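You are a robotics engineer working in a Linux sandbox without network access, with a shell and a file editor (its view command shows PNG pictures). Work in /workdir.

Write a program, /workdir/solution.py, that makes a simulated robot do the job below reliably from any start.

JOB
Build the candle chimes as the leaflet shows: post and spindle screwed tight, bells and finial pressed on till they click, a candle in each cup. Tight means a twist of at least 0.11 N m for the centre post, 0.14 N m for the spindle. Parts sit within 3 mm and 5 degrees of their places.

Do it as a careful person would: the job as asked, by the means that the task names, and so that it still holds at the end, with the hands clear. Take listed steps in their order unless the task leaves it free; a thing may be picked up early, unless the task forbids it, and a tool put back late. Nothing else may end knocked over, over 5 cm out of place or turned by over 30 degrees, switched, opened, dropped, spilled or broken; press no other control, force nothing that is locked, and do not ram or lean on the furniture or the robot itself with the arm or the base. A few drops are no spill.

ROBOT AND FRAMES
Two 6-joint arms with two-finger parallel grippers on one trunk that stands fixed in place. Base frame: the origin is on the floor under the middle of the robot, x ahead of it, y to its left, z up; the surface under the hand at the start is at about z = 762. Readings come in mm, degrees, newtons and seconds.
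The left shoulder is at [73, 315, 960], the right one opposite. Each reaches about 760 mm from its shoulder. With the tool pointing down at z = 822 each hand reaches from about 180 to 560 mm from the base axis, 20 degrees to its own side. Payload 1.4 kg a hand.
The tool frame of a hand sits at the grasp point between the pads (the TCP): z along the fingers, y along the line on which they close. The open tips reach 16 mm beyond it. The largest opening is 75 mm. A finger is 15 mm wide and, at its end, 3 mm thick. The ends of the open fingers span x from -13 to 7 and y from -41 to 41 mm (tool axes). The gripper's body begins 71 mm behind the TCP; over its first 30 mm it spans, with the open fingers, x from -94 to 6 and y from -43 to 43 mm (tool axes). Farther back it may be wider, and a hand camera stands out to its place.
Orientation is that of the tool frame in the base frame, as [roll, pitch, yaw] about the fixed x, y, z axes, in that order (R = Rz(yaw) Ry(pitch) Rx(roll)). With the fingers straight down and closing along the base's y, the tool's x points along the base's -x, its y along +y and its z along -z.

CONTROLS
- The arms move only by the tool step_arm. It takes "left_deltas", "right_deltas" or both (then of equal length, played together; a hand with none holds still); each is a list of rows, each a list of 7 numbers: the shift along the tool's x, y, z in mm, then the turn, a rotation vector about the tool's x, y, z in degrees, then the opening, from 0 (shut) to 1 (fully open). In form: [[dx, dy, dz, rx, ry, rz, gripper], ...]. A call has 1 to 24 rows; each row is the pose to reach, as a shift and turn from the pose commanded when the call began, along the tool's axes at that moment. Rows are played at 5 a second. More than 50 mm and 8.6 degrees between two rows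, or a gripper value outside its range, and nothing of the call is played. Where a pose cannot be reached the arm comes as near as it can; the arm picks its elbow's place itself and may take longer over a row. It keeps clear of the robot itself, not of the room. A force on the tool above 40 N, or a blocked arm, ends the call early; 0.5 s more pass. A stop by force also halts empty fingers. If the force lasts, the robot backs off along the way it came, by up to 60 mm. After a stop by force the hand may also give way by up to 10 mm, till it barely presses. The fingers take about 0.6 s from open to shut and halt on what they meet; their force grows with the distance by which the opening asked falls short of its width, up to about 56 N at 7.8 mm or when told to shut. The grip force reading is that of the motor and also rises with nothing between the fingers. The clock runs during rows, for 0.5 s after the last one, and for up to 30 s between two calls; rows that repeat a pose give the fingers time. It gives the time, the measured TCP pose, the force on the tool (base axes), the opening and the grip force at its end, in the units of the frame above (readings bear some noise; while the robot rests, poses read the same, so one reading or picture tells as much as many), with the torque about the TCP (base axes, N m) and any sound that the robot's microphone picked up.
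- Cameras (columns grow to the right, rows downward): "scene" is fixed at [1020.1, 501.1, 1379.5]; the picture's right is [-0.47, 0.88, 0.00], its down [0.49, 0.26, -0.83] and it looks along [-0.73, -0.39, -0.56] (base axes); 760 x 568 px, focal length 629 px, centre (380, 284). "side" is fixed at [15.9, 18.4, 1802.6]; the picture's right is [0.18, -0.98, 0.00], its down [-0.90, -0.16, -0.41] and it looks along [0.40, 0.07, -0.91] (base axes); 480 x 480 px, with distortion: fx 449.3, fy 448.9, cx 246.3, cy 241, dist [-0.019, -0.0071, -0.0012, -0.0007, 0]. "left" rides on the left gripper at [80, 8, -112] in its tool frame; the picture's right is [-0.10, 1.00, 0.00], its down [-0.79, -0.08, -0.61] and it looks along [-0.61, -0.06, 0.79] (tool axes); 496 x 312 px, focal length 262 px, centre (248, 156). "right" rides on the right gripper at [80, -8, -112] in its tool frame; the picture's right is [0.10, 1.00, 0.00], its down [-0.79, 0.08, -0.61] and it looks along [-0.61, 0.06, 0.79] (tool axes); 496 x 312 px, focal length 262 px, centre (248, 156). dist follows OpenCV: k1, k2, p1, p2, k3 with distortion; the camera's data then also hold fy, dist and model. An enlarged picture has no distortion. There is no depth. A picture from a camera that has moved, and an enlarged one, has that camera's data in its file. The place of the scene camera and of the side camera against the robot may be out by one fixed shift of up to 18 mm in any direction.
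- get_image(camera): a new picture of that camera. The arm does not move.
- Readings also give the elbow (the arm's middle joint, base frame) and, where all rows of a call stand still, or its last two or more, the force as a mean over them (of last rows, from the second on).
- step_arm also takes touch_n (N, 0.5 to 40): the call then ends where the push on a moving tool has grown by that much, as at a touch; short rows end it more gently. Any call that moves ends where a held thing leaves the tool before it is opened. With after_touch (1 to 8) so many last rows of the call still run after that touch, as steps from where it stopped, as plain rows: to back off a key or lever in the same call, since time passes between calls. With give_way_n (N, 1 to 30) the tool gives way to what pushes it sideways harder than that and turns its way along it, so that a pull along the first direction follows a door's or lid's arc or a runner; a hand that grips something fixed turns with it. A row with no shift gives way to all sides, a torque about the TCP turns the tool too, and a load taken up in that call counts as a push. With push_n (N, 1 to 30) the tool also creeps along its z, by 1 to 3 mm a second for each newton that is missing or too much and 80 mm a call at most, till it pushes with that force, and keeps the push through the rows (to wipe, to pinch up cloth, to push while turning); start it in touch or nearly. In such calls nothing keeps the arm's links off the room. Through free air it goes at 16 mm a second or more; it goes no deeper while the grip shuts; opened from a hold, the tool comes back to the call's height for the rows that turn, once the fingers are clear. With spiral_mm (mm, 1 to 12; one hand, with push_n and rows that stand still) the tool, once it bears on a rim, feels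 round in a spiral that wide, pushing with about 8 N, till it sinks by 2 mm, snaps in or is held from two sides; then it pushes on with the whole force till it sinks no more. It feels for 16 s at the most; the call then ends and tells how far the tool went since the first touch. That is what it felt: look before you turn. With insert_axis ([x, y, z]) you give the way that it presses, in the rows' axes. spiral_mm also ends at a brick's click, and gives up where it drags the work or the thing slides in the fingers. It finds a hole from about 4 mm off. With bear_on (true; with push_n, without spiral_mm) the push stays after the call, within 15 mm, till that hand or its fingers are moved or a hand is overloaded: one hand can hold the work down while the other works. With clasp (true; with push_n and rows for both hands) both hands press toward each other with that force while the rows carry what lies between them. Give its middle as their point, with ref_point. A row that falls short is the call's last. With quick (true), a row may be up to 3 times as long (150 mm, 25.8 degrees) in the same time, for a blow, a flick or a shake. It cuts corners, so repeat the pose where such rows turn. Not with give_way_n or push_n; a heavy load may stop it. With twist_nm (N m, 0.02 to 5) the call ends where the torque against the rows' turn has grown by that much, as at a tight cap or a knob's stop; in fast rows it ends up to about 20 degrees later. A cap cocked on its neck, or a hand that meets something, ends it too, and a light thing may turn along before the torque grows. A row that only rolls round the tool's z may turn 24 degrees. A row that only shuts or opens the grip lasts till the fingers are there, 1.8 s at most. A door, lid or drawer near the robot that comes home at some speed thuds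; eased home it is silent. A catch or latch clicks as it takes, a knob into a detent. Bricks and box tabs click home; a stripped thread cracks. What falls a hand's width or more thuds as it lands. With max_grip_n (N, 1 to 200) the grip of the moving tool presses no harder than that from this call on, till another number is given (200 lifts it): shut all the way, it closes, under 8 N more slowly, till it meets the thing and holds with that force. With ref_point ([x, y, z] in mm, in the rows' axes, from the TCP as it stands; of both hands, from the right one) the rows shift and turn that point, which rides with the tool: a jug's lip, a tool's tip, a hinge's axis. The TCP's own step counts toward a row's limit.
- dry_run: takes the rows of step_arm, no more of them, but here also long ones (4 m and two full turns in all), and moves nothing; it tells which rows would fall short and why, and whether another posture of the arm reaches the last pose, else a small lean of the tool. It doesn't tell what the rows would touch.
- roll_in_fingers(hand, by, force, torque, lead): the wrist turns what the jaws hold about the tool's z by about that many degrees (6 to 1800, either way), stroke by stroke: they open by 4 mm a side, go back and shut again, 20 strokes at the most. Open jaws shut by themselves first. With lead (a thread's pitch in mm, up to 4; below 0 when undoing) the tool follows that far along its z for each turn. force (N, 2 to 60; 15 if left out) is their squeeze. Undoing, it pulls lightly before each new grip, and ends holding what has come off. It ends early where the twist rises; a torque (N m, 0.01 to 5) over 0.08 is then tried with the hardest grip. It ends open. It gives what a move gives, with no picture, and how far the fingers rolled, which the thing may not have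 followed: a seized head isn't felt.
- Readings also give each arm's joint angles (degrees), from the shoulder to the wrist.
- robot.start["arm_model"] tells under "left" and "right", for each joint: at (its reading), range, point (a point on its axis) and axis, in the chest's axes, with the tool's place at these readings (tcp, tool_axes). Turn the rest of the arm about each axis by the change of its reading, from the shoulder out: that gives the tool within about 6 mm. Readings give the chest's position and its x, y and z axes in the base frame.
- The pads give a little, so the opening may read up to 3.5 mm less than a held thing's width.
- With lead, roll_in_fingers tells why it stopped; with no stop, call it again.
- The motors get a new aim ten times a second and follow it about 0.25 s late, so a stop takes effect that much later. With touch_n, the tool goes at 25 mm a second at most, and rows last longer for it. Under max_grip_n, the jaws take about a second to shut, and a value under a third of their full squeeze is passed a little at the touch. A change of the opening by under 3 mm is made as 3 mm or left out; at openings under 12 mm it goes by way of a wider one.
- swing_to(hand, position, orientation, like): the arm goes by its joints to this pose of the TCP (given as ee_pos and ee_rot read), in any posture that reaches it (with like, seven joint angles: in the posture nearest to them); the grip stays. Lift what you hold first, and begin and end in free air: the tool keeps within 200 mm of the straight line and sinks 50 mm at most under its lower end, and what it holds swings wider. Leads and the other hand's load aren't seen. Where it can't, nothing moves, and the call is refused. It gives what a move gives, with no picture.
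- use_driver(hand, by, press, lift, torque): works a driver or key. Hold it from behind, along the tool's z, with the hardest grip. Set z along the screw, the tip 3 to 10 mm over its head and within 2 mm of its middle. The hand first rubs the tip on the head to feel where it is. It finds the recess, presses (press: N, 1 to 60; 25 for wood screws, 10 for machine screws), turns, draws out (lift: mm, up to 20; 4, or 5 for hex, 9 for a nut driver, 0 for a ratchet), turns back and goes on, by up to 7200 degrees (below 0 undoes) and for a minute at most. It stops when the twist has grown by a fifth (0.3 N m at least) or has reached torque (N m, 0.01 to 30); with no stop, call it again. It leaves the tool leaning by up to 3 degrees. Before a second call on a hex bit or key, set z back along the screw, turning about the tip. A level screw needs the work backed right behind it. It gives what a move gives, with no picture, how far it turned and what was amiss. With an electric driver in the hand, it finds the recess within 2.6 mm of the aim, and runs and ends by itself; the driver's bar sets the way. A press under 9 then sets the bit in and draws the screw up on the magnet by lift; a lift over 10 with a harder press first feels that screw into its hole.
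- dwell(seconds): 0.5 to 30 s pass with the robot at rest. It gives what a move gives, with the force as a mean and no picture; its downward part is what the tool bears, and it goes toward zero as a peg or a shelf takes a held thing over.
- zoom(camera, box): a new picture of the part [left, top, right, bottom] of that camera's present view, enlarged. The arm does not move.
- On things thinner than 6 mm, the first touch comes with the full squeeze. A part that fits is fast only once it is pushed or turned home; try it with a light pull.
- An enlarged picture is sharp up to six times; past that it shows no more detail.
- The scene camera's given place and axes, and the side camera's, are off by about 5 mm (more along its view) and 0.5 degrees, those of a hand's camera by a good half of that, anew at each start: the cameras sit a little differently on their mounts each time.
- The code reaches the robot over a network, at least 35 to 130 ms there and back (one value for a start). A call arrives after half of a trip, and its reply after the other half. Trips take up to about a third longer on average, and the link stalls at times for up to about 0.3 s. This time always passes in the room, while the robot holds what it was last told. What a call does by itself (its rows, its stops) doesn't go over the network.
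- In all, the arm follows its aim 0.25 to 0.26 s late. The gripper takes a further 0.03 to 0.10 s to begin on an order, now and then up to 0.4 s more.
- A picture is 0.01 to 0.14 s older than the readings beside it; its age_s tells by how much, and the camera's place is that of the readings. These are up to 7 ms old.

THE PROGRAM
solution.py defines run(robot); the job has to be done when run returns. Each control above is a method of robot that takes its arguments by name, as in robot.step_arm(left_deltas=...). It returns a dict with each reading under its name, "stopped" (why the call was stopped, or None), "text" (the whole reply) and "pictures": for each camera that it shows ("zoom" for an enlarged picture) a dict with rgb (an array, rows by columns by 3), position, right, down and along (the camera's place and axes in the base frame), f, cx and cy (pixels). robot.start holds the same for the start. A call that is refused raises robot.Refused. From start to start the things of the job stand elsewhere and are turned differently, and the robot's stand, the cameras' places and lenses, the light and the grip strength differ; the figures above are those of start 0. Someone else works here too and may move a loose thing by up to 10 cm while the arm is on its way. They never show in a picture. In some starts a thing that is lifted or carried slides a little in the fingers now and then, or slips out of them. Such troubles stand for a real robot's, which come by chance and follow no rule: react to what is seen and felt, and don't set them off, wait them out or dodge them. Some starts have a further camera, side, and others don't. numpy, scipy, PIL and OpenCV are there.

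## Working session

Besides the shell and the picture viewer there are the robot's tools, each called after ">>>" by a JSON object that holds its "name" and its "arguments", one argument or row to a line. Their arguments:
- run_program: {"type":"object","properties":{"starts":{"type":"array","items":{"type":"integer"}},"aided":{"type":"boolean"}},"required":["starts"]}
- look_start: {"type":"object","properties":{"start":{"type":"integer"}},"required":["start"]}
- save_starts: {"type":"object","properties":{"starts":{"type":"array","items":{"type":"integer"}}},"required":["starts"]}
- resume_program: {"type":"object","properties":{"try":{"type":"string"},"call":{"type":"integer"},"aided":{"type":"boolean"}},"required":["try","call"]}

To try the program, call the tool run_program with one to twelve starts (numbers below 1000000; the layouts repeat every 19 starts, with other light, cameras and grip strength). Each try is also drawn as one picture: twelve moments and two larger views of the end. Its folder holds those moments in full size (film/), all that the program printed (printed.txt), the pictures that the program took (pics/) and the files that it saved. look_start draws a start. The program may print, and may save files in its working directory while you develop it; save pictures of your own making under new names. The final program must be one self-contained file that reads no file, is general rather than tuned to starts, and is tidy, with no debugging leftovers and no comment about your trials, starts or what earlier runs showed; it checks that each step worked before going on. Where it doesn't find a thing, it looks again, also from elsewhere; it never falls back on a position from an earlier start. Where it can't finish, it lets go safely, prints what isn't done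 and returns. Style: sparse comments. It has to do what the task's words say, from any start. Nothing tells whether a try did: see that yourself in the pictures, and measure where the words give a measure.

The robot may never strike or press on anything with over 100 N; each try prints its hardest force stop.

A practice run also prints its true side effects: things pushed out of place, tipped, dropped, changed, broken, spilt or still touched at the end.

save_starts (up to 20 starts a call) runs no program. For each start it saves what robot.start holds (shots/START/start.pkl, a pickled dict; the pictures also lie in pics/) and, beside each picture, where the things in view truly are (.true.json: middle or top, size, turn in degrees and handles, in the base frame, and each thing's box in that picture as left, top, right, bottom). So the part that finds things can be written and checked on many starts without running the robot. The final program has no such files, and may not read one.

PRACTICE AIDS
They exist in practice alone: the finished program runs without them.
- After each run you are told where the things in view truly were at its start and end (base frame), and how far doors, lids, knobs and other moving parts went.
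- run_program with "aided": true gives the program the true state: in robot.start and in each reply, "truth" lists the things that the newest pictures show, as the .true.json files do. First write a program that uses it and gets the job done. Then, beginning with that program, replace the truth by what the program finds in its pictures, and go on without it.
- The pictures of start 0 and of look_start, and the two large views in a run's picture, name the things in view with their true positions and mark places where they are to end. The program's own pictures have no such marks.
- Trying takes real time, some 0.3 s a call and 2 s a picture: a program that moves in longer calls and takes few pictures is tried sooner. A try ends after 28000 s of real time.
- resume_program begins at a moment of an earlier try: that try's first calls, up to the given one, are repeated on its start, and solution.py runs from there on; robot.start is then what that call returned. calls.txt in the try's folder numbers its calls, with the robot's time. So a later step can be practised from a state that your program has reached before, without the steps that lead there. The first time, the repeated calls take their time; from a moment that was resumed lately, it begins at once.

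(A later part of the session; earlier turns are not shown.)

```bash
cd /workdir && cat src/belief.py src/sight.py
```

```text
class Node:
    """A pose relative to its parent. Its six errors are a shift (mm) and a turn (rad) in the parent's axes."""

    def __init__(self, T, parent=None, shape=None, name=""):
        self.T, self.parent, self.shape, self.name, self.slot = T.copy(), parent, shape, name, None

    def world(self):
        return self.T if self.parent is None else self.parent.world() @ self.T

    def chain(self):
        return [self] + ([] if self.parent is None else self.parent.chain())

    def middle(self):
        return apply(self.world(), (self.shape.corners.min(0) + self.shape.corners.max(0)) / 2)

    def nudge(self, x):
        self.T = pose(self.T[:3, 3] + x[:3], rot(x[3:]) @ self.T[:3, :3])

    def twists(self):
        """How each error moves the node: velocity at the origin and turn, in base axes."""
        R = np.eye(3) if self.parent is None else self.parent.world()[:3, :3]
        return np.block([[R, skew(self.world()[:3, 3]) @ R], [0 * R, R]])


def doubt(shift, turn):
    return np.diag(np.r_[np.ones(3) * shift, np.radians(np.ones(3) * turn)] ** 2)


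def at_frame(T):
    """Turns a twist in base axes into the shift and turn of the frame T, in its own axes."""
    R = T[:3, :3].T
    return np.block([[R, -R @ skew(T[:3, 3])], [0 * R, R]])


class Belief:
    """One Gaussian over the poses of the cameras, the arms and the parts."""

    def __init__(self):
        self.nodes, self.P = [], np.zeros((0, 0))

    def add(self, node, cov):
        node.slot = slice(len(self.P), len(self.P) + 6)
        self.nodes.append(node)
        self.P = np.pad(self.P, (0, 6))
        self.P[node.slot, node.slot] = cov
        return node

    def save(self):
        return self.P.copy(), [dict(vars(n)) for n in self.nodes]

    def restore(self, saved):
        self.P = saved[0].copy()
        for node, state in zip(self.nodes, saved[1]):
            vars(node).update(state)

    def relative(self, a, b=None):
        """How all errors move a against b."""
        M = np.zeros((6, len(self.P)))
        for end, sign in ((a, 1), (b, -1)):
            for node in end.chain() if end else []:
                if node.slot is not None:
                    M[:, node.slot] += sign * node.twists()
        return M

    def spread(self, a, b, T):
        M = at_frame(T) @ self.relative(a, b)
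        return M @ self.P @ M.T

    def shift(self, x):
        for node in self.nodes:
            if x[node.slot].any():
                node.nudge(x[node.slot])

    def measure(self, M, error, sigma):
        K = self.P @ M.T @ np.linalg.inv(M @ self.P @ M.T + np.diag(np.square(sigma)))
        self.shift(K @ error)
        self.P = self.P - K @ M @ self.P
        self.P = (self.P + self.P.T) / 2

    def loosen(self, node, cov, T=None):
        """Add doubt, given at the frame T (the node's own if left out)."""
        A = np.linalg.inv(at_frame(node.world() if T is None else T) @ node.twists())
        self.P[node.slot, node.slot] += A @ cov @ A.T

    def fade(self, node, keep, cov):
        self.P[node.slot] *= keep
        self.P[:, node.slot] *= keep
        self.P[node.slot, node.slot] += (1 - keep ** 2) * cov

    def put(self, node, T, cov, parent=None):
        node.T, node.parent = T.copy(), parent
        self.fade(node, 0.0, cov)

    def hand_over(self, node, parent):
        M, T = self.relative(node, parent), node.world()
        node.T, node.parent = T if parent is None else inv(parent.world()) @ T, parent
        F = np.eye(len(self.P))
        F[node.slot] = np.linalg.solve(node.twists(), M)
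        self.P = F @ self.P @ F.T

    def tie(self, node, other, T, sigma):
        """Take it as measured that the node is at T in the other's frame, in those of T's axes that have a sigma."""
        sigma = np.array(sigma, float) * np.r_[1, 1, 1, np.radians([1, 1, 1])]
        aim = T if other is None else other.world() @ T
        off = inv(aim) @ node.world()
        rows = np.isfinite(sigma)
        error = -np.r_[off[:3, 3], rotvec(off[:3, :3])]
        frame = pose(node.world()[:3, 3], aim[:3, :3])
        self.measure((at_frame(frame) @ self.relative(node, other))[rows], error[rows], sigma[rows])
def tints(rgb):
    """How much each pixel looks like brass, like wax, and dark."""
    r, g, b = np.moveaxis(rgb.astype(np.float32), -1, 0)
    top = np.maximum(np.maximum(r, g), b)
    return np.stack([(np.minimum(r, g) - b) / (top + 25), (r - 1.25 * g + 0.25 * b) / (top + 25) * 0.6,
                     -np.log(top + 20) * 0.35], -1)


class View:
    """A picture, tied to the node of its camera (axes: right, down, along)."""

    def __init__(self, picture, camera):
        self.camera, self.rgb = camera, np.asarray(picture["rgb"])
        self.f, self.centre = float(picture["f"]), np.array([picture["cx"], picture["cy"]]) - 0.5
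        self.size = np.array(self.rgb.shape[1::-1])
        soft = cv2.GaussianBlur(self.rgb.astype(np.float32), (0, 0), 0.7)
        self.colour = np.sqrt(soft + 8) * 8
        self.tint = tints(soft)

    def pixels(self, points):
        p = apply(inv(self.camera.world()), points)
        return p[..., :2] / np.maximum(p[..., 2:], 1.0) * self.f + self.centre, p[..., 2]

    def ray(self, uv):
        d = (np.asarray(uv, float) - self.centre) / self.f
        return np.concatenate([d, np.ones_like(d[..., :1])], -1) @ self.camera.world()[:3, :3].T

    def eye(self):
        return self.camera.world()[:3, 3]

    def at_height(self, uv, z):
        d = self.ray(uv)
        return self.eye() + d * (z - self.eye()[2]) / np.minimum(d[..., 2:], -1e-6)

    def inside(self, uv, margin=0):
        return np.all((uv >= margin) & (uv <= self.size - 1 - margin), axis=-1)


def blocked(bodies, a, b, shrink=0.15):
    bits = np.zeros(len(a), int)
    for body in bodies:
        T = inv(body.world())
        bits |= body.shape.hits(apply(T, a), apply(T, b), shrink)
    return bits


class Trace:
    """The visible edge points of one body in one view, and the picture's edges across them."""

    def __init__(self, view, body, bodies, spacing=5.0, most=420):
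        self.view, self.body = view, body
        T, eye = body.world(), view.eye()
        self.scale = view.f / max(np.linalg.norm(apply(T, body.shape.corners.mean(0)) - eye), 40.0)
        rows = body.shape.edges(apply(inv(T), eye), max(spacing / self.scale, 0.8))
        uv, depth = view.pixels(apply(T, rows[:, :3]))
        rows = rows[view.inside(uv, 3) & (depth > 30)]
        rows = rows[np.linspace(0, len(rows) - 1, min(len(rows), 3 * most)).astype(int)]
        p = apply(T, rows[:, :3])
        back = (eye - p) / np.linalg.norm(eye - p, axis=1)[:, None]
        across = np.cross(back, rows[:, 3:6] @ T[:3, :3].T)
        steep = np.linalg.norm(across, axis=1)
        across /= np.maximum(steep, 1e-9)[:, None]
        outward = ((rows[:, 6:9] @ T[:3, :3].T) * across).sum(1)
        across *= np.where(outward < 0, -1, 1)[:, None]
        keep = steep > 0.15 * np.linalg.norm(rows[:, 3:6], axis=1)
        keep &= blocked(bodies, p + back * (0.8 + rows[:, 9:10]), eye - back * 24) == 0
        keep = np.flatnonzero(keep)
        keep = keep[np.linspace(0, len(keep) - 1, min(len(keep), most)).astype(int)]
        rows, p, back, across = rows[keep], p[keep], back[keep], across[keep]
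        self.local, self.stuff = rows[:, :3], rows[:, 10].astype(int)
        beside = p + across * max(0.7, 3.0 / self.scale)
        behind = blocked(bodies, beside - back * 400, beside + back * 25)
        self.outer = np.any(rows[:, 6:9] != 0, axis=1) & ((behind >> self.stuff) & 1 == 0)
        self.uv = view.pixels(p)[0]
        along = view.pixels(p + np.cross(across, back) * 0.2)[0] - self.uv
        normal = along[:, ::-1] * [1, -1] / np.maximum(np.linalg.norm(along, axis=1), 1e-9)[:, None]
        flip = (normal * (view.pixels(p + across * 0.2)[0] - self.uv)).sum(1) < 0
        self.normal = np.where(flip[:, None], -normal, normal)

    def scan(self, reach):
        """The strength of an edge of the expected kind at each offset along each normal."""
        steps = np.arange(-reach - 5, reach + 6, dtype=np.float32)
        side = self.normal[:, ::-1] * [1, -1]
        colour = tint = 0
        for s in (-1.3, 0.0, 1.3):
            at = ((self.uv + s * side)[:, None] + steps[None, :, None] * self.normal[:, None]).astype(np.float32)
            colour = colour + cv2.remap(self.view.colour, at, None, cv2.INTER_LINEAR, None, cv2.BORDER_REPLICATE) / 3
            tint = tint + cv2.remap(self.view.tint, at, None, cv2.INTER_LINEAR, None, cv2.BORDER_REPLICATE) / 3
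        jump = np.linalg.norm(colour[:, 6:-4] - colour[:, 4:-6], axis=2)
        channel = np.select([self.stuff == WAX, self.stuff == DARK], [1, 2], 0)
        tint = np.take_along_axis(tint, channel[:, None, None], 2)[..., 0]
        drop = (tint[:, 1:-9] + tint[:, 3:-7] - tint[:, 7:-3] - tint[:, 9:-1]) / 2
        tinted = self.outer & (self.stuff != STEEL) & (self.stuff != PAPER)
        kind = np.where(tinted[:, None], 0.15 + 0.85 * np.clip(drop / 0.13, -0.15, 1), 0.6)
        return jump, kind * jump / (jump + 7.0)

    def match(self, reach, count=4):
        jump, strength = self.scan(reach)
        left, mid, right = jump[:, :-2], jump[:, 1:-1], jump[:, 2:]
        peak = np.where((mid >= left) & (mid > right) & (mid > 2.2), strength[:, 1:-1], 0)
        steps = np.arange(1 - reach, reach)
        order = np.argsort(-peak * (1 - 0.5 * np.abs(steps) / reach), axis=1)[:, :count]
        fine = 0.5 * (left - right) / np.minimum(left - 2 * mid + right, -1e-6)
        self.found = steps[order] + np.take_along_axis(fine, order, 1).clip(-0.5, 0.5)
        self.strength = np.take_along_axis(peak, order, 1)

    def offsets(self):
        uv = self.view.pixels(apply(self.body.world(), self.local))[0]
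        return self.found - ((uv - self.uv) * self.normal).sum(1)[:, None]

    def pull(self, sigma):
        gap = self.offsets()
        w = self.strength * np.exp(-0.5 * (gap / sigma) ** 2)
        sharp = w * self.strength
        return (sharp * gap).sum(1) / (sharp.sum(1) + 1e-9), w.sum(1) / (w.sum(1) + 0.12) * self.strength.max(1)

    def rates(self):
        """How the offsets change with a twist of the body."""
        p = apply(self.body.world(), self.local)
        C = self.view.camera.world()
        c = apply(inv(C), p)
        g = np.c_[self.normal, -(self.normal * c[:, :2]).sum(1) / c[:, 2]] * (self.view.f / c[:, 2:])
        rate = g @ C[:3, :3].T
        return np.c_[rate, np.cross(p, rate)]

    def agreement(self):
        """For each point, how well the picture bears it out (0 to 1)."""
        tolerance = max(1.1, 0.35 * self.scale)
        best = np.where(self.outer & (self.stuff != STEEL) & (self.stuff != PAPER), 0.55, 0.25)
        return (np.exp(-0.5 * (self.offsets() / tolerance) ** 2) * np.minimum(self.strength / best[:, None], 1)).max(1)

    def support(self):
        w = np.where(self.outer, 1.0, 0.35)
        return float(self.agreement() @ w / w.sum())

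    def evidence(self, sigma_mm):
        """Normal equations for the body's twist, allowing for blurred edges and a model that is slightly off."""
        sigma = max(1.0, sigma_mm * self.scale)
        offset, w = self.pull(sigma)
        w = w * min(1.0, 60 / len(w)) / (0.5 * sigma + 0.4) ** 2
        J = np.c_[self.rates(), self.outer]
        H, g = J.T @ (J * w[:, None]), J.T @ (w * offset)
        size = np.ptp(self.local, axis=0).max() + 5
        A = np.linalg.inv(at_frame(pose(apply(self.body.world(), self.local.mean(0)))))
        slack = np.zeros((7, 7))
        slack[:6, :6], slack[6, 6] = A @ doubt(0.15, 18 / size) @ A.T, 0.3 + (0.15 * self.scale) ** 2
        K = np.linalg.inv(np.eye(7) + H @ slack)
        return (K @ H)[:6, :6], (K @ g)[:6]


def slide(belief, trace, cov):
    """Search for the shift in the picture that lays the edges best, and take it as a rough measurement."""
    view, body = trace.view, trace.body
    reach = int(np.clip(3.2 * np.sqrt(np.linalg.eigvalsh(cov)[1]), 6, 150))
    stride = max(1, reach // 24)
    grid = np.arange(-(reach // stride), reach // stride + 1) * stride
    shifts = np.stack(np.meshgrid(grid, grid), -1).reshape(-1, 2)
    span = int(reach * 1.42) + 1
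    strength = maximum_filter1d(trace.scan(span)[1], 2 * max(stride, int(0.5 * trace.scale)) + 1, axis=1)
    w = np.where(trace.outer, 1.0, 0.35)
    score = strength[np.arange(len(w))[None], np.round(shifts @ trace.normal.T).astype(int) + span] @ w / w.sum()
    score -= 0.008 * ((shifts @ np.linalg.inv(cov + np.eye(2) * 4)) * shifts).sum(1)
    belief.measure(pixel_rates(belief, view, body, trace.local.mean(0)), shifts[score.argmax()],
                   np.full(2, stride + 0.8 * trace.scale))


def pixel_rates(belief, view, body, local):
    p, C = apply(body.world(), local), view.camera.world()
    x, y, z = apply(inv(C), p)
    rate = np.array([[1, 0, -x / z], [0, 1, -y / z]]) * view.f / z @ C[:3, :3].T
    return np.c_[rate, np.cross(p, rate)] @ belief.relative(body, view.camera)


def register(belief, view, body, bodies):
    """Fit a body to a picture and update the belief. Gives the last trace, or None if too little is in view."""
    trace = Trace(view, body, bodies, most=220)
    if len(trace.uv) < 14:
        return None
    M = pixel_rates(belief, view, body, trace.local.mean(0))
    cov = M @ belief.P @ M.T
    if np.trace(cov) > (1.2 * trace.scale) ** 2:
        slide(belief, trace, cov)
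    J = trace.rates() @ belief.relative(body, view.camera)
    reach = np.sqrt(np.percentile(((J @ belief.P) * J).sum(1), 90)) / trace.scale
    x = np.zeros(len(belief.P))
    for sigma in [s for s in (6.0, 3.5, 2.0, 1.2) if s < 1.5 * reach] + [0.7, 0.4, 0.25]:
        trace = Trace(view, body, bodies)
        if len(trace.uv) < 10:
            return None
        trace.match(int(np.clip(2.8 * sigma * trace.scale, 5, 70)))
        M = belief.relative(body, view.camera)
        PM = belief.P @ M.T
        for _ in range(3):
            H, g = trace.evidence(sigma)
            gain = PM @ np.linalg.inv(np.eye(6) + H @ M @ PM)
            step = gain @ (g + H @ M @ x) - x
            belief.shift(step)
            x += step
    belief.P = belief.P - gain @ H @ PM.T
    belief.P = (belief.P + belief.P.T) / 2
    trace.surprise = float(np.sqrt(max(0.0, M @ x @ np.linalg.solve(M @ PM + np.eye(6) * 1e-12, M @ x))))
    return trace
```

```bash
cd /workdir && cat src/arm.py src/cell.py
```

```text
class Linkage:
    """Six joints: a yaw, three parallel pitches, and a wrist yaw whose axis meets that of the roll."""

    def __init__(self, model):
        real = [0, 1, 3, 4, 5, 6]
        self.at, self.limits = np.radians(np.array(model["at"])[real]), np.radians(np.array(model["range"])[real])
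        self.origin = np.array(model["point"][0], float)
        self.points = np.array(model["point"])[real] - self.origin
        self.axes = np.array([unit(a) for a in np.array(model["axis"])[real]])
        self.home = pose(np.array(model["tcp"]) - self.origin,
                         Rotation.from_matrix(np.array(model["tool_axes"]).T).as_matrix())
        self.wrist = self.points[5] + self.axes[5] * ((self.points[4] - self.points[5]) @ self.axes[5])

    def frames(self, q):
        """How each link has moved from its place in the model."""
        T, out = np.eye(4), []
        for point, axis, turn in zip(self.points, self.axes, q - self.at):
            R = rot(axis * turn)
            T = T @ pose(point - R @ point, R)
            out.append(T)
        return out

    def forward(self, q):
        return self.frames(q)[-1] @ self.home

    def inverse(self, T):
        q = self.closed_form(T)
        return None if q is None else self.closed_form(shifted(T, T[:3, 3] - self.forward(q)[:3, 3]))

    def closed_form(self, T):
        p, a = self.points, self.axes
        D = T @ inv(self.home)
        yaw = angle_about(a[0], p[1], apply(D, self.wrist))
        D = pose(R=rot(-a[0] * yaw)) @ D
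        roll_axis = D[:3, :3] @ a[5]
        wrist_axis = unit(np.cross(a[1], roll_axis)) * np.sign(np.cross(a[1], a[5]) @ a[4])
        pitch = angle_about(a[1], a[4], wrist_axis)
        aim = apply(D, self.wrist) + rot(a[1] * pitch) @ (p[3] - self.wrist) - p[1]
        upper, fore = p[2] - p[1], p[3] - p[2]
        cos = (aim @ aim - upper @ upper - fore @ fore) / (2 * np.linalg.norm(upper) * np.linalg.norm(fore))
        if abs(cos) > 1:
            return None
        bent = angle_about(a[1], upper, fore)
        elbow = np.sign(bent) * np.arccos(cos) - bent
        shoulder = angle_about(a[1], upper + rot(a[1] * elbow) @ fore, aim)
        swing = angle_about(wrist_axis, rot(a[1] * pitch) @ a[5], roll_axis)
        rest = (rot(a[1] * pitch) @ rot(a[4] * swing)).T @ D[:3, :3]
        turns = np.array([yaw, shoulder, elbow, pitch - shoulder - elbow, swing, angle_about(a[5], a[4], rest @ a[4])])
        return wrap(self.at + turns, 2 * np.pi)

    def slack(self, q):
        """Degrees left to the nearest joint limit, or to a stretched elbow or wrist."""
        limits = np.degrees(self.limits)
        low = np.maximum(limits[:, 0], [-150, -80, 14, -90, 22, -120])
        high = np.minimum(limits[:, 1], [150, 120, 168, 90, 158, 120])
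        return float(np.minimum(np.degrees(q) - low, high - np.degrees(q)).min())


class Joints(Node):
    """The tool's pose by the joint readings; its six errors are those of the joints."""

    def __init__(self, linkage, parent):
        super().__init__(np.eye(4), parent)
        self.linkage, self.offsets, self.q = linkage, np.zeros(6), linkage.at
        self.nudge(np.zeros(6))

    def nudge(self, x):
        self.offsets = self.offsets + x
        self.links = self.linkage.frames(self.q + self.offsets)
        self.T = self.links[-1] @ self.linkage.home

    def twists(self):
        frames = [self.parent.world() @ F for F in self.links]
        axes = np.array([F[:3, :3] @ a for F, a in zip(frames, self.linkage.axes)])
        points = np.array([apply(F, p) for F, p in zip(frames, self.linkage.points)])
        return np.vstack([np.cross(points, axes).T, axes.T])


def picture_pose(picture):
    axes = np.c_[picture["right"], picture["down"], picture["along"]]
    return pose(picture["position"], Rotation.from_matrix(axes).as_matrix())


class Arm:
    STROKE = 75.0
    PLAY = doubt(1.3, 0.45)

    def __init__(self, side, start, belief):
        self.name, self.belief, self.held, self.grip = side, belief, None, 1.0
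        self.sign = 1 if side == "left" else -1
        self.linkage = Linkage(start["arm_model"][side])
        self.mount = pose(self.linkage.origin + start["chest position"])
        self.shoulder = belief.add(Node(self.mount), doubt(2.5, 0.7))
        self.joints = belief.add(Joints(self.linkage, self.shoulder), np.diag(np.radians([2, 2, 2.5, 3, 3, 3]) ** 2))
        self.hand = belief.add(Node(np.eye(4), self.joints, make_palm(8 * self.sign), side + " hand"), self.PLAY)
        self.fingers = [Node(np.eye(4), self.hand, make_finger(s), "finger") for s in (1, -1)]
        p, a = self.linkage.points, self.linkage.axes
        motor = p[4] + unit(p[4] - self.linkage.wrist) * 25
        self.links = {k: Node(np.eye(4), self.shoulder, make_link(start, end, a[1], width), "link")
                      for k, start, end, width in ((1, p[1], p[2], 42), (2, p[2], p[3], 46), (3, self.linkage.wrist, motor, 38))}
        self.read(start)
        belief.fade(self.hand, 0.0, self.PLAY)
        self.camera = belief.add(Node(inv(self.reading) @ picture_pose(start["pictures"][side]), self.hand, name=side),
                                 doubt(2.7, 0.35))

    def read(self, reply):
        name = self.name
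        self.reading = pose(reply[name + "_ee_pos"], Rotation.from_euler("xyz", reply[name + "_ee_rot"], degrees=True).as_matrix())
        self.opening, self.force = reply[name + "_opening"], np.array(reply[name + "_contact_force"], float)
        self.torque, self.squeeze = np.array(reply[name + "_wrist_torque"], float), reply[name + "_gripper_force"]
        q = self.linkage.inverse(inv(self.mount) @ self.reading)
        if q is None:
            q = np.radians(np.delete(reply[name + "_joint angles"], 2))
        travel = np.degrees(np.abs(q - self.joints.q))
        self.joints.q = q
        self.joints.nudge(np.zeros(6))
        if travel.max() > 0.15:
            keep = float(np.exp(-0.02 - travel.sum() / 150))
            self.hand.T = blend(np.eye(4), self.hand.T, keep)
            self.belief.fade(self.hand, keep, self.PLAY)
            self.belief.P[self.joints.slot, self.joints.slot] += np.diag(np.radians(0.25) ** 2 * travel / 60)
        for finger, s in zip(self.fingers, (1, -1)):
            finger.T = pose([0, s * self.opening / 2, 0])
        for k, link in self.links.items():
            link.T = self.joints.links[k]

    @property
    def q(self):
        return self.joints.q

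    def bodies(self):
        return [self.hand, *self.fingers, *self.links.values()]

    def tool(self, q=None):
        """Where the tool truly is, or would be at the readings q."""
        if q is None:
            return self.hand.world()
        return self.shoulder.T @ self.linkage.forward(q + self.joints.offsets) @ self.hand.T

    def solve(self, T, slack=0.0):
        q = self.linkage.inverse(inv(self.shoulder.T) @ T @ inv(self.hand.T))
        if q is None or self.linkage.slack(q - self.joints.offsets) < slack:
            return None
        return q - self.joints.offsets

    def clearance(self, q, opening, cloud, load=None, floor=0.0):
        """The least distance from the arm, and from a load (a shape and its pose in the hand), to the cloud or table."""
        frames = [self.shoulder.T @ F for F in self.linkage.frames(q + self.joints.offsets)]
        T = frames[-1] @ self.linkage.home @ self.hand.T
        solids = [(finger.shape, T @ pose([0, s * opening / 2, 0])) for finger, s in zip(self.fingers, (1, -1))]
        solids += [(self.hand.shape, T), (self.links[3].shape, frames[3]), (self.links[2].shape, frames[2])]
        if load:
            solids.append((load[0], T @ load[1]))
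        return min(min(shape.distance(apply(inv(F), cloud)), apply(F, shape.corners)[:, 2].min() - TABLE - floor)
                   for shape, F in solids)
class Trouble(Exception):
    pass


class Cell:
    """The robot, what is believed about the table, and moving and looking among it."""

    def __init__(self, robot):
        self.robot, self.belief, self.shapes = robot, Belief(), make_shapes()
        self.random = np.random.default_rng(0)
        self.arms = [Arm(side, robot.start, self.belief) for side in ("left", "right")]
        self.cameras = {arm.name: arm.camera for arm in self.arms}
        self.frames = {}
        for name, picture in robot.start["pictures"].items():
            if name not in self.cameras:
                self.cameras[name] = self.belief.add(Node(picture_pose(picture), name=name), doubt(10, 0.6))
            self.frames[name] = View(picture, self.cameras[name])
        self.fixed = [name for name in self.cameras if name not in ("left", "right")]
        self.stand = Node(np.eye(4), None, Shape(20).box((-80, -440, 780), (146, 440, 858), DARK, False)
                          .box((-40, -40, 858), (40, 40, 1500), DARK, False), "stand")
        self.things, self.reply = [], robot.start

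    def other(self, arm):
        return self.arms[1 - self.arms.index(arm)]

    def bodies(self):
        return self.things + [self.stand] + [body for arm in self.arms for body in arm.bodies()]

    def cloud(self, arm, without=(), alone=False):
        bodies = self.things + [self.stand] + ([] if alone else self.other(arm).bodies())
        return np.vstack([apply(b.world(), b.shape.cloud) for b in bodies if b is not arm.held and b not in without])

    def call(self, name, **arguments):
        reply = getattr(self.robot, name)(**{k: v for k, v in arguments.items() if v is not None})
        if "left_ee_pos" in reply:
            self.reply = reply
            for arm in self.arms:
                arm.read(reply)
        return reply

    def play(self, arm, path, grip=None, rest=1, **options):
        """Go through these joint readings, one row each, and rest some rows at the last."""
        arm.grip = arm.grip if grip is None else float(np.clip(grip, 0, 1))
        here = arm.linkage.forward(arm.q)
        poses = [arm.linkage.forward(q) for q in path] or [here]
        poses += poses[-1:] * rest
        while poses:
            rows = []
            for T in poses[:24]:
                step = inv(here) @ T
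                turn = np.degrees(rotvec(step[:3, :3]))
                if np.linalg.norm(turn) > 176:
                    break
                rows.append([*map(float, step[:3, 3]), *map(float, turn), arm.grip])
            reply = self.call("step_arm", **{arm.name + "_deltas": rows}, **options)
            if reply["stopped"]:
                break
            here, poses = poses[len(rows) - 1], poses[len(rows):]
        return reply

    def straight(self, arm, A, B, step=30.0, turn=7.0, slack=0.0):
        """Joint readings along a straight line of the tool, or None if it leaves the arm's reach."""
        distance, angle = gap(A, B)
        count = int(max(distance / step, angle / turn)) + 1
        path = [arm.solve(blend(A, B, (k + 1) / count), slack) for k in range(count)]
        return None if any(q is None for q in path) else path

    def line(self, arm, T, step=30.0, turn=7.0, **options):
        path = self.straight(arm, arm.tool(), T, step, turn, slack=-4.0)
        if path is None:
            raise Trouble("out of reach")
        return self.play(arm, path, **options)

    def settle(self, arm, T, within=0.8, tries=4):
        for _ in range(tries):
            distance, angle = gap(arm.tool(), T)
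            if distance < within and angle < 0.7 * within:
                break
            self.line(arm, T, step=12, touch_n=9 if distance > 4 else None)
            if self.reply["stopped"]:
                break

    def jaws(self, arm, width, rest=3, **options):
        return self.play(arm, [], grip=width / Arm.STROKE, rest=rest, **options)

    def load(self, arm):
        if arm.held is None:
            return None
        low, high = arm.held.shape.corners.min(0), arm.held.shape.corners.max(0)
        return Shape(99).box(low, high, DARK, False), arm.held.T

    def between(self, arm, a, b, step):
        """Readings from a to b, so close that no part of the hand goes much farther than step between them."""
        distance = np.abs(b - a) @ [420, 420, 380, 240, 170, 110]
        count = int(0.75 * distance / step) + 1
        return [a + (b - a) * (k + 1) / count for k in range(count)]

    def route(self, arm, goal, margin):
        """Corners of a way in joint space that keeps the margin, or what its ends allow of it."""
        cloud, load, start = self.cloud(arm), self.load(arm), arm.q
        ends = [(arm.tool(q), arm.clearance(q, arm.opening, cloud, load)) for q in (start, goal)]

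        def free(q):
            T = arm.tool(q)
            need = min(margin, *(room - 1.5 + 0.12 * max(0.0, sum(gap(T, end)) - 15) for end, room in ends))
            return arm.clearance(q, arm.opening, cloud, load) >= need

        def clear(a, b):
            path = self.between(arm, a, b, 14)
            return all(free(path[k]) for k in self.random.permutation(len(path)))

        if clear(start, goal):
            return [start, goal]
        trees = [[(start, None)], [(goal, None)]]
        spread = np.radians([18, 18, 22, 30, 12, 25])
        for attempt in range(700):
            grown, far = trees[attempt % 2], trees[1 - attempt % 2]
            seed = grown[self.random.integers(len(grown))][0]
            if attempt < 12 or self.random.random() < 0.3:
                q = arm.solve(shifted(arm.tool(seed), self.random.normal([-10, 0, 55], [25, 25, 30])), 4)
            else:
                q = seed + (far[0][0] - seed) * self.random.random() * 0.6 + self.random.normal(0, spread) * self.random.random()
            if q is None or arm.linkage.slack(q) < 4 or not free(q):
                continue
            near = min(grown, key=lambda n: np.abs(n[0] - q).sum())
            if not clear(near[0], q):
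                continue
            grown.append((q, near))
            for link in sorted(far, key=lambda n: np.abs(n[0] - q).sum())[:2]:
                if clear(q, link[0]):
                    corners = (ancestors(grown[-1])[::-1] + ancestors(link))[::1 if grown is trees[0] else -1]
                    k = 0
                    while k < len(corners) - 2:
                        if clear(corners[k], corners[k + 2]):
                            del corners[k + 1]
                        else:
                            k += 1
                    return corners
        return None

    def travel(self, arm, goal, margin=24.0):
        corners = self.route(arm, goal, margin) or self.route(arm, goal, margin / 2)
        if corners is None:
            raise Trouble("no free way")
        path = []
        for a, b in zip(corners[:-1], corners[1:]):
            fine = self.between(arm, a, b, 3)
            poses, last = [arm.linkage.forward(q) for q in fine], arm.linkage.forward(a)
            for k, q in enumerate(fine):
                ease = min(1.0, 0.45 + min(k, len(fine) - k) / 35)
                if k == len(fine) - 1 or max(np.divide(gap(last, poses[k + 1]), (44, 8.2))) > ease:
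                    path.append(q)
                    last = poses[k]
        if self.play(arm, path)["stopped"]:
            raise Trouble("the arm was stopped on its way")

    def shoot(self, camera, bodies=None, margin=8.0):
        """A picture, enlarged to these bodies with a margin in mm; None if they are out of view."""
        frame = self.frames[camera]
        if bodies is None:
            return View(self.call("get_image", camera=camera)["pictures"][camera], frame.camera)
        uv, depth = frame.pixels(np.vstack([apply(b.world(), b.shape.corners) for b in bodies]))
        if depth.min() < 20 or frame.inside(uv).mean() < 0.2:
            return None
        M = pixel_rates(self.belief, frame, bodies[0], bodies[0].shape.corners.mean(0))
        pad = margin * frame.f / depth.mean() + 2.5 * np.sqrt(np.diag(M @ self.belief.P @ M.T))
        low, high = np.maximum(uv.min(0) - pad, 0), np.minimum(uv.max(0) + pad, frame.size)
        half = frame.size * np.clip(((high - low) / frame.size).max(), 1 / 6, 1) / 2
        middle = np.clip((low + high) / 2, half, frame.size - half)
        box = [*map(float, middle - half), *map(float, middle + half)]
        return View(self.call("zoom", camera=camera, box=box)["pictures"]["zoom"], frame.camera)

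    def seen_share(self, camera, body):
        """The share of the body's surface that nothing else hides from the camera."""
        frame = self.frames[camera]
        points = apply(body.world(), body.shape.cloud[::len(body.shape.cloud) // 60 + 1])
        uv, depth = frame.pixels(points)
        back = (frame.eye() - points) / np.linalg.norm(frame.eye() - points, axis=1)[:, None]
        hidden = blocked([b for b in self.bodies() if b is not body], points + back, frame.eye() - back * 24)
        return float(np.mean(frame.inside(uv, 4) & (depth > 30) & (hidden == 0)))

    def match(self, view, body, least=0.45):
        """Fit a body to a picture, and keep the result only if the picture bears it out. Gives its support."""
        saved = self.belief.save()
        trace = register(self.belief, view, body, self.bodies())
        if trace is None or trace.support() < least or trace.surprise > 6.5:
            self.belief.restore(saved)
            return None if trace is None else 0.0
        return trace.support()

    def look(self, camera, bodies, also=()):
        """Measure the bodies, and others that happen to be in the picture. Gives the support of each."""
        view = self.shoot(camera, bodies)
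        if view is None:
            return [None] * len(bodies)
        for arm in self.arms:
            if arm.name == camera:
                for finger in arm.fingers:
                    self.match(view, finger, 0.6)
        support = {body: self.match(view, body) for body in sorted(bodies, key=lambda b: -len(b.shape.cloud))}
        for body in also if any(support.values()) else []:
            if body not in bodies and body.name not in ("leaflet", "rack"):
                self.match(view, body, 0.55)
        return [support[body] for body in bodies]


def ancestors(node):
    return [node[0]] + (ancestors(node[1]) if node[1] else [])
```

```bash
cd /workdir && cat src/job.py dev.py exp/common.py exp/x2.py
```

```text
PAD = np.array([-1.5, 0.0, 7.5])
FINGER_EDGE = np.array([[5.9, 0, 16], [-6.7, 0, 16], [7, 0, -13.4]])

Grip = collections.namedtuple("Grip", "width lowest force leans step")
GRIPS = dict(post=Grip(20.5, 69.0, 25, (0, 15, 30, 45), 45), candle=Grip(12.4, 58.0, 12, (0, 15, 30, 45, 60), 20),
             arm=Grip(18.0, 2.5, 25, (0, -12, 15, 30, 42), 180), bell=Grip(14.0, 16.8, 50, (0, -12, 15, 30, 45), 20),
             wheel=Grip(16.0, 61.0, 25, (0, 15, 30, 45, 55), 20), spindle=Grip(21.0, 1.0, 30, (0, -12, 45, 60, 75), 45),
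             finial=Grip(18.0, 1.0, 50, (0, 20, 40), 20))
AXIS_HEIGHT = dict(spindle=10.4, finial=8.6)
LYING_LEANS = (68, 78, 90, 105, -35, -45)


def grip_on(name, yaw, pitch, beyond=np.inf):
    """The tool's pose in the frame of a part; its fingers reach no farther than beyond past the part's axis."""
    R = tool_rot(yaw, pitch)
    edge = (FINGER_EDGE - PAD) @ R.T
    back = max(0.0, edge[:, 0].max() - beyond)
    return pose(UP * (GRIPS[name].lowest - edge[:, 2].min()) - R @ PAD - [back, 0, 0], R)


def grips_for(part):
    grip = GRIPS[part.name]
    if tilt(part.world()) < 45:
        return [(grip_on(part.name, yaw, pitch), pitch) for pitch in grip.leans for yaw in range(0, 360, grip.step)]
    down = pose(R=yaw_rot(heading(-part.world()[2, :3])))
    return [(down @ grip_on(part.name, 0 if pitch > 0 else 180, pitch, AXIS_HEIGHT[part.name] - 2), abs(pitch - 80))
            for pitch in LYING_LEANS]


def spun(T, yaws):
    return [T @ pose(R=yaw_rot(yaw)) for yaw in yaws]


class Job(Cell):
    def add(self, name, T, cov):
        self.things.append(self.belief.add(Node(T, None, self.shapes[name], name), cov))
        return self.things[-1]

    def part(self, name):
        return next(thing for thing in self.things if thing.name == name)

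    def azimuth(self, arm, point):
        return heading(point - arm.mount[:3, 3])

    def room(self, arm, poses, opening, cloud, load=None, slack=5.0):
        """The least clearance and the least joint slack over these poses of the tool, or None if one is out of reach."""
        path = []
        for T in poses:
            path.append(arm.solve(T, slack))
            if path[-1] is None:
                return None
        return min(arm.clearance(q, opening, cloud, load) for q in path), min(map(arm.linkage.slack, path))

    def viewpoint(self, arm, point, distance, yaw, pitch):
        R = tool_rot(self.azimuth(arm, point) + yaw, pitch)
        return pose(point - R @ (arm.camera.T[:3, 3] + distance * unit([-0.36, 0, 1])), R)

    def park(self, arm):
        goal = arm.solve(pose([250, 470 * arm.sign, 985], tool_rot(40 * arm.sign, 10)))
        if gap(arm.tool(), arm.tool(goal))[0] > 40:
            self.travel(arm, goal)

    def calibrate(self, arm, target):
        self.park(self.other(arm))
        cloud = self.cloud(arm)
        for yaw, pitch in ((0, 25), (-55, 5), (55, 5)):
            options = [self.viewpoint(arm, target.middle(), distance, yaw * k, pitch + more)
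                       for k in (1, 0.5) for more in (0, 15, 30) for distance in (300, 350)]
            T = next((T for T in options if (self.room(arm, [T], arm.opening, cloud) or [0])[0] > 40), None)
            if T is not None:
                self.travel(arm, arm.solve(T), 35)
                self.look(arm.name, [target], self.things)

    def second_look(self, bodies, count=1):
        shares = {camera: min(self.seen_share(camera, body) for body in bodies) for camera in self.fixed}
        for camera in sorted(shares, key=shares.get)[::-1][:count]:
            if shares[camera] > 0.2:
                self.look(camera, bodies)

    def rate(self, arm, T, rise, opening, cloud):
        """How good a pose of the tool is, with the way up from it; None if it is not possible."""
        q, above = arm.solve(T, 5), arm.solve(shifted(T, UP * rise), 4)
        if q is None or above is None:
            return None
        room = min(arm.clearance(p, opening, cloud, floor=-6) for p in (q, above))
        slack = min(map(arm.linkage.slack, (q, above)))
        if room < 0.5:
            return None
        return 12 * np.log(min(room, 15)) + 6 * np.log(min(slack, 25)) - 0.03 * abs(np.degrees(q[5])) - 0.1 * abs(np.degrees(q[4]) - 90)

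    def choose(self, part, seats, rise):
        """The hand, the grip and the seat that leave the most room at both ends; None if there is none."""
        width, options = GRIPS[part.name].width, []
        for arm in self.arms:
            cloud, bare = self.cloud(arm, alone=True), self.cloud(arm, [part], alone=True)
            picks = {}
            for G, awkward in grips_for(part):
                score = self.rate(arm, part.world() @ G, 45, width + 22, cloud)
                if score is not None:
                    picks.setdefault(awkward if len(seats) > 4 else len(picks), []).append((score - 0.15 * abs(awkward), G))
            for group in picks.values():
                here, G = max(group, key=lambda pick: pick[0])
                for seat in seats:
                    there = self.rate(arm, seat @ G, rise, width + 10, bare)
                    if there is not None:
                        options.append((here + there, arm, G, seat))
        return max(options, key=lambda option: option[0]) if options else None

    def pick(self, arm, part, G):
        grip = GRIPS[part.name]
        self.park(self.other(arm))
        self.jaws(arm, grip.width + 24, rest=0)
        self.travel(arm, arm.solve(shifted(part.world() @ G, UP * 45)))
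        self.look(arm.name, [part], self.things)
        self.second_look([part])
        self.line(arm, shifted(part.world() @ G, UP * 16), step=10, touch_n=10)
        self.look(arm.name, [part], self.things)
        self.line(arm, shifted(part.world() @ G, UP * 2), step=6, touch_n=8)
        self.look(arm.name, [part])
        self.settle(arm, part.world() @ G, 1.0, 3)
        self.jaws(arm, 0, rest=3, max_grip_n=grip.force)
        self.grasped(arm, part)
        self.line(arm, shifted(arm.tool(), UP * 42), step=8)
        self.look(arm.name, [part])

    def grasped(self, arm, part):
        self.belief.hand_over(part, arm.hand)
        arm.held = part
        self.belief.loosen(part, doubt([0.8, 3, 0.8], [3, 1.5, 5]), arm.tool() @ pose(PAD))
        for z in (0, 20):
            point = apply(part.T, apply(inv(part.T), PAD) * UP + UP * z)
            M = (at_frame(arm.tool() @ pose(point)) @ self.belief.relative(part, arm.hand))[1:2]
            self.belief.measure(M, -point[1:2], [0.3])

    def aim(self, arm, seat):
        """The tool's pose that puts the held part's axis on that of the seat, with the least turn."""
        T = arm.held.world()
        R = rot(np.cross(T[:3, 2], seat[:3, 2])) @ T[:3, :3]
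        return pose(seat[:3, 3], R) @ inv(arm.held.T)

    def hover(self, arm, holder, local, rise, travel_rise):
        """Bring the held part over its seat, which is at local in the holder's frame."""
        part, base = arm.held, self.part("base")
        marks = [holder] if holder is base else [holder, base]
        self.travel(arm, arm.solve(shifted(holder.world() @ local @ inv(part.T), UP * travel_rise)))
        for attempt in range(5):
            self.look(arm.name, [part, holder], self.things)
            self.second_look([part, holder])
            seat = holder.world() @ local
            off = inv(seat) @ part.world()
            self.note("hover", part, holder, off)
            if attempt and np.hypot(*off[:2, 3]) < 0.9 and tilt(off) < 1.2 and off[2, 3] < rise + 4:
                break
            self.settle(arm, shifted(self.aim(arm, seat), UP * rise), 0.6, 3)

    def note(self, *a):
        pass

    def lower(self, arm, seat, touch, beyond=10.0):
        self.line(arm, shifted(self.aim(arm, seat), -UP * beyond), step=3, rest=0, touch_n=touch)
        return (inv(seat) @ arm.held.world())[2, 3]

    def relax(self, arm):
        for _ in range(3):
            if arm.force[2] > 3:
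                self.line(arm, shifted(arm.tool(), UP * arm.force[2] * 0.8), step=6)

    def release(self, arm, holder, cov, rise=40):
        part = arm.held
        self.relax(arm)
        self.belief.hand_over(part, holder)
        arm.held = None
        self.jaws(arm, GRIPS[part.name].width + 16, rest=2)
        self.belief.loosen(part, cov)
        if rise:
            self.line(arm, shifted(arm.tool(), UP * rise), step=10)

    def arc(self, arm, part, pitch):
        """The widest range of headings through which the open hand can turn about an upright part."""
        cloud, width = self.cloud(arm, alone=True), GRIPS[part.name].width
        middle, runs = self.azimuth(arm, part.middle()), [[]]
        for yaw in middle + np.arange(-104, 105, 8):
            q = arm.solve(pose(part.world()[:3, 3]) @ grip_on(part.name, yaw, pitch), 7)
            if q is not None and arm.clearance(q, width + 18, cloud) > 3.5:
                runs[-1].append(yaw)
            else:
                runs.append([])
        return max(runs, key=len)

    def swing(self, arm, part, angle, turn=8.0, **options):
        """Turn the tool about the part's axis by the angle; gives how far it went."""
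        start, axis = arm.tool(), part.world()[:3, 3]
        steps = np.linspace(0, angle, int(abs(angle) / turn) + 2)[1:]
        path = [arm.solve(turned_about(start, axis, UP * np.radians(a)), -4) for a in steps]
        self.play(arm, list(itertools.takewhile(lambda q: q is not None, path)), **options)
        return wrap(heading(arm.tool()[:3, 1]) - heading(start[:3, 1]) - angle / 2) + angle / 2
import pickle as _pk, sys as _sys, types as _ty, os as _os, time as _time
np.set_printoptions(suppress=True,linewidth=200,precision=1)
_LOG=open('log.txt','w')
_OPEN=[None]
def say(*a,key=None):
    if key is None or key!=_OPEN[0]: print(file=_LOG); key and print(key,end=' ',file=_LOG)
    _OPEN[0]=key; print(*a,end=' ',file=_LOG,flush=True)
_N=[0]; _TRUTH={}; _PIC=[0]
def _short(a): return ' '.join(('%s=%s'%(k[:6],v) if not k.endswith('deltas') else '%s%d %.1fmm %.1fd g%.0f'%(k[0].upper(),len(v),np.linalg.norm(v[-1][:3]),np.linalg.norm(v[-1][3:6]),75*v[-1][6])) for k,v in a.items() if k not in('box','insert_axis') and v is not None)
_call=Cell.call
def _c(s,name,**a):
    r=_call(s,name,**a); _N[0]+=1
    if 'truth' in r: s.truth=r['truth']
    if name in('zoom','get_image'): _PIC[0]+=1
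    else:
        h=[x for x in s.arms if x.name+'_deltas' in a or a.get('hand')==x.name]
        x=h[0] if h else s.arms[1]
        std={'stops so far','time_s','stopped','text','pictures','truth','chest position','chest axes'}
        extra={k:v for k,v in r.items() if k not in std and not k.startswith('stopped') and not k.startswith(('left_','right_')) and 'joints allow' not in k}
        say('  #%d t%.0f %s > %.1f %.1f %.1f F%.0f,%.0f,%.0f M%.2f op%.1f sq%.0f %s %s'%(_N[0],r['time_s'],_short(a),*x.tool()[:3,3],*x.force,x.torque[2],x.opening,x.squeeze,(r['stopped'] or '').replace('stopped in ','').replace(' hand)',')')[:70],extra or ''))
    return r
Cell.call=_c
_reg=register; _SEEN=[]
def register(belief,view,body,bodies):
    before=inv(view.camera.world())@body.world(); t=_reg(belief,view,body,bodies)
    if not hasattr(view,'im'):
        view.im=np.ascontiguousarray(view.rgb[...,::-1]).copy(); view.n=_N[0]; view.k=0
    if t is not None:
        uv=view.pixels(apply(body.world(),t.local))[0]
        for p,k,o in zip(uv,t.agreement(),t.outer):
            c=((0,255,0) if o else (255,255,0)) if k>.4 else ((0,0,255) if o else (255,0,255))
            cv2.circle(view.im,tuple(np.round(p*8).astype(int)),6,c,-1,cv2.LINE_AA,3)
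        d=gap(before,inv(view.camera.world())@body.world())
        view.k+=1; cv2.putText(view.im,'%s %.2f s%.1f'%(body.name,t.support(),t.surprise),(2,11*view.k),0,.38,(255,0,0))
        say('%s %.0f%s/%.1f'%(body.name[:4],100*t.support(),'!%.0f'%t.surprise if t.surprise>3 else '',d[0]),key='   @%d %s:'%(view.n,view.camera.name))
    cv2.imwrite('v%04d_%s.jpg'%(view.n,view.camera.name),view.im,[1,90])
    return t
_NAMES={'chime base':'base','centre post':'post','bell arm':'arm','vane wheel':'wheel','spindle':'spindle','flame finial':'finial','bell':'bell','chime candle':'candle','candle rack':'rack','leaflet':'leaflet'}
def tell(s,names=None):
    for o in getattr(s,'truth',None) or []:
        n=_NAMES.get(o['name'])
        if n and (names is None or n in names): say('%s %d,%d,%d y%d t%d f%d;'%(n,*o['centre'],o['yaw'],o['tilt'],o['foot_top_z'][0]),key='    TRUE')
_mod=_ty.ModuleType('devmod'); _sys.modules['devmod']=_mod
def checkpoint(s,tag):
    for k,v in list(globals().items()):
        if isinstance(v,type) and v.__module__ in(__name__,'builtins','devmod') and v.__qualname__==k and k[0]!='_':
            try: v.__module__='devmod'; setattr(_mod,k,v)
            except TypeError: pass
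    r,rep=s.robot,s.reply; s.robot=None; s.reply={k:v for k,v in rep.items() if k not in('pictures',)}
    _pk.dump((_N[0],s),open('ck_%s.pkl'%tag,'wb')); s.robot,s.reply=r,rep; say('CHECKPOINT',tag,'call',_N[0])
def resume(robot,path):
    for k,v in list(globals().items()):
        if isinstance(v,type): setattr(_mod,k,v)
    _N[0],s=_pk.load(open(path,'rb')); s.robot=robot; s.shapes=make_shapes()
    for b in s.things: b.shape=s.shapes[b.name]
    if 'left_ee_pos' in robot.start:
        for a in s.arms: a.read(robot.start)
    return s
def truth_init(s):
    seen=set(); s.truth=s.robot.start['truth']
    for o in s.truth:
        n=_NAMES.get(o['name'])
        if n is None or (n,*o['centre']) in seen: continue
        seen.add((n,*o['centre']))
        if n in('spindle','finial'):
            yaw=o['yaw']
            R=yaw_rot(yaw)@rot([0,np.radians(95 if n=='finial' else 90),0]); T=pose(np.array([*o['centre'][:2],TABLE+(10.4 if n=='spindle' else 9.2)])-R[:,2]*(40 if n=='spindle' else 20.5),R)
            t=s.add(n,T,doubt([3,3,.5],[3,3,10]))
            if n=='spindle':
                best=[]
                for yaw in range(0,360,15):
                    R=yaw_rot(yaw)@rot([0,np.pi/2,0]); t.T=pose(np.array([*o['centre'][:2],TABLE+10.4])-R[:,2]*40,R); T=t.T
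                    sv=s.belief.save(); sc=0
                    for c in s.fixed:
                        tr=_reg(s.belief,s.frames[c],t,s.bodies()); sc+=tr.support() if tr else 0; s.belief.restore(sv)
                    best.append((sc,yaw,T))
                t.T=max(best,key=lambda b:b[0])[2]
        else: s.add(n,pose([*o['centre'][:2],o['foot_top_z'][0]],yaw_rot(o['yaw'])),doubt([2,2,.15],[.15,.15,2]))
        if n=='base':
            for c in s.fixed: s.match(s.frames[c],s.things[-1])
def spins(T,step=20): return [T@pose(R=yaw_rot(a)) for a in range(0,360,step)]
def hover(s,arm,seat,rise,refs,ahead=12):
    part=arm.held
    s.travel(arm,arm.solve(shifted(seat()@inv(part.T),UP*(rise+ahead))))
    for k in range(3):
        s.look(arm.name,[part,*refs]); s.second_look([part,*refs])
        T=shifted(s.aim(arm,seat()),UP*rise); off=inv(seat())@part.world()
        say('HOVER off',off[:3,3],'tilt %.1f'%tilt(off),'sd',np.sqrt(np.diag(s.belief.spread(part,refs[0],pose(part.world()[:3,3]))))[:3]); tell(s,[part.name,refs[0].name])
        if k and np.hypot(*off[:2,3])<1 and tilt(off)<1: break
        s.settle(arm,T,.6)
def run(robot):
    s=resume(robot,'/workdir/runs/007_start11/ck_on.pkl'); arm=s.arms[0]; post=s.part('post'); base=s.part('base')
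    s.belief.put(post,pose([0,0,22]),doubt([.2,.2,.5],[.2,.2,10]),base); arm.held=None
    s.look(arm.name,[base,post]); tell(s,['post','base'])
    s.jaws(arm,0,rest=2,max_grip_n=200)
    s.play(arm,[],rest=3,push_n=12)
    for k in range(16):
        T=turned_about(arm.tool(),post.world()[:3,3],-UP*np.radians(3)); s.line(arm,T,turn=1.5,rest=3); say('yaw %.1f'%heading(arm.tool()[:3,0]),key='  >')
        s.call('zoom',camera='scene',box=[0,0,760,568]); tell(s,['post','base'])
```

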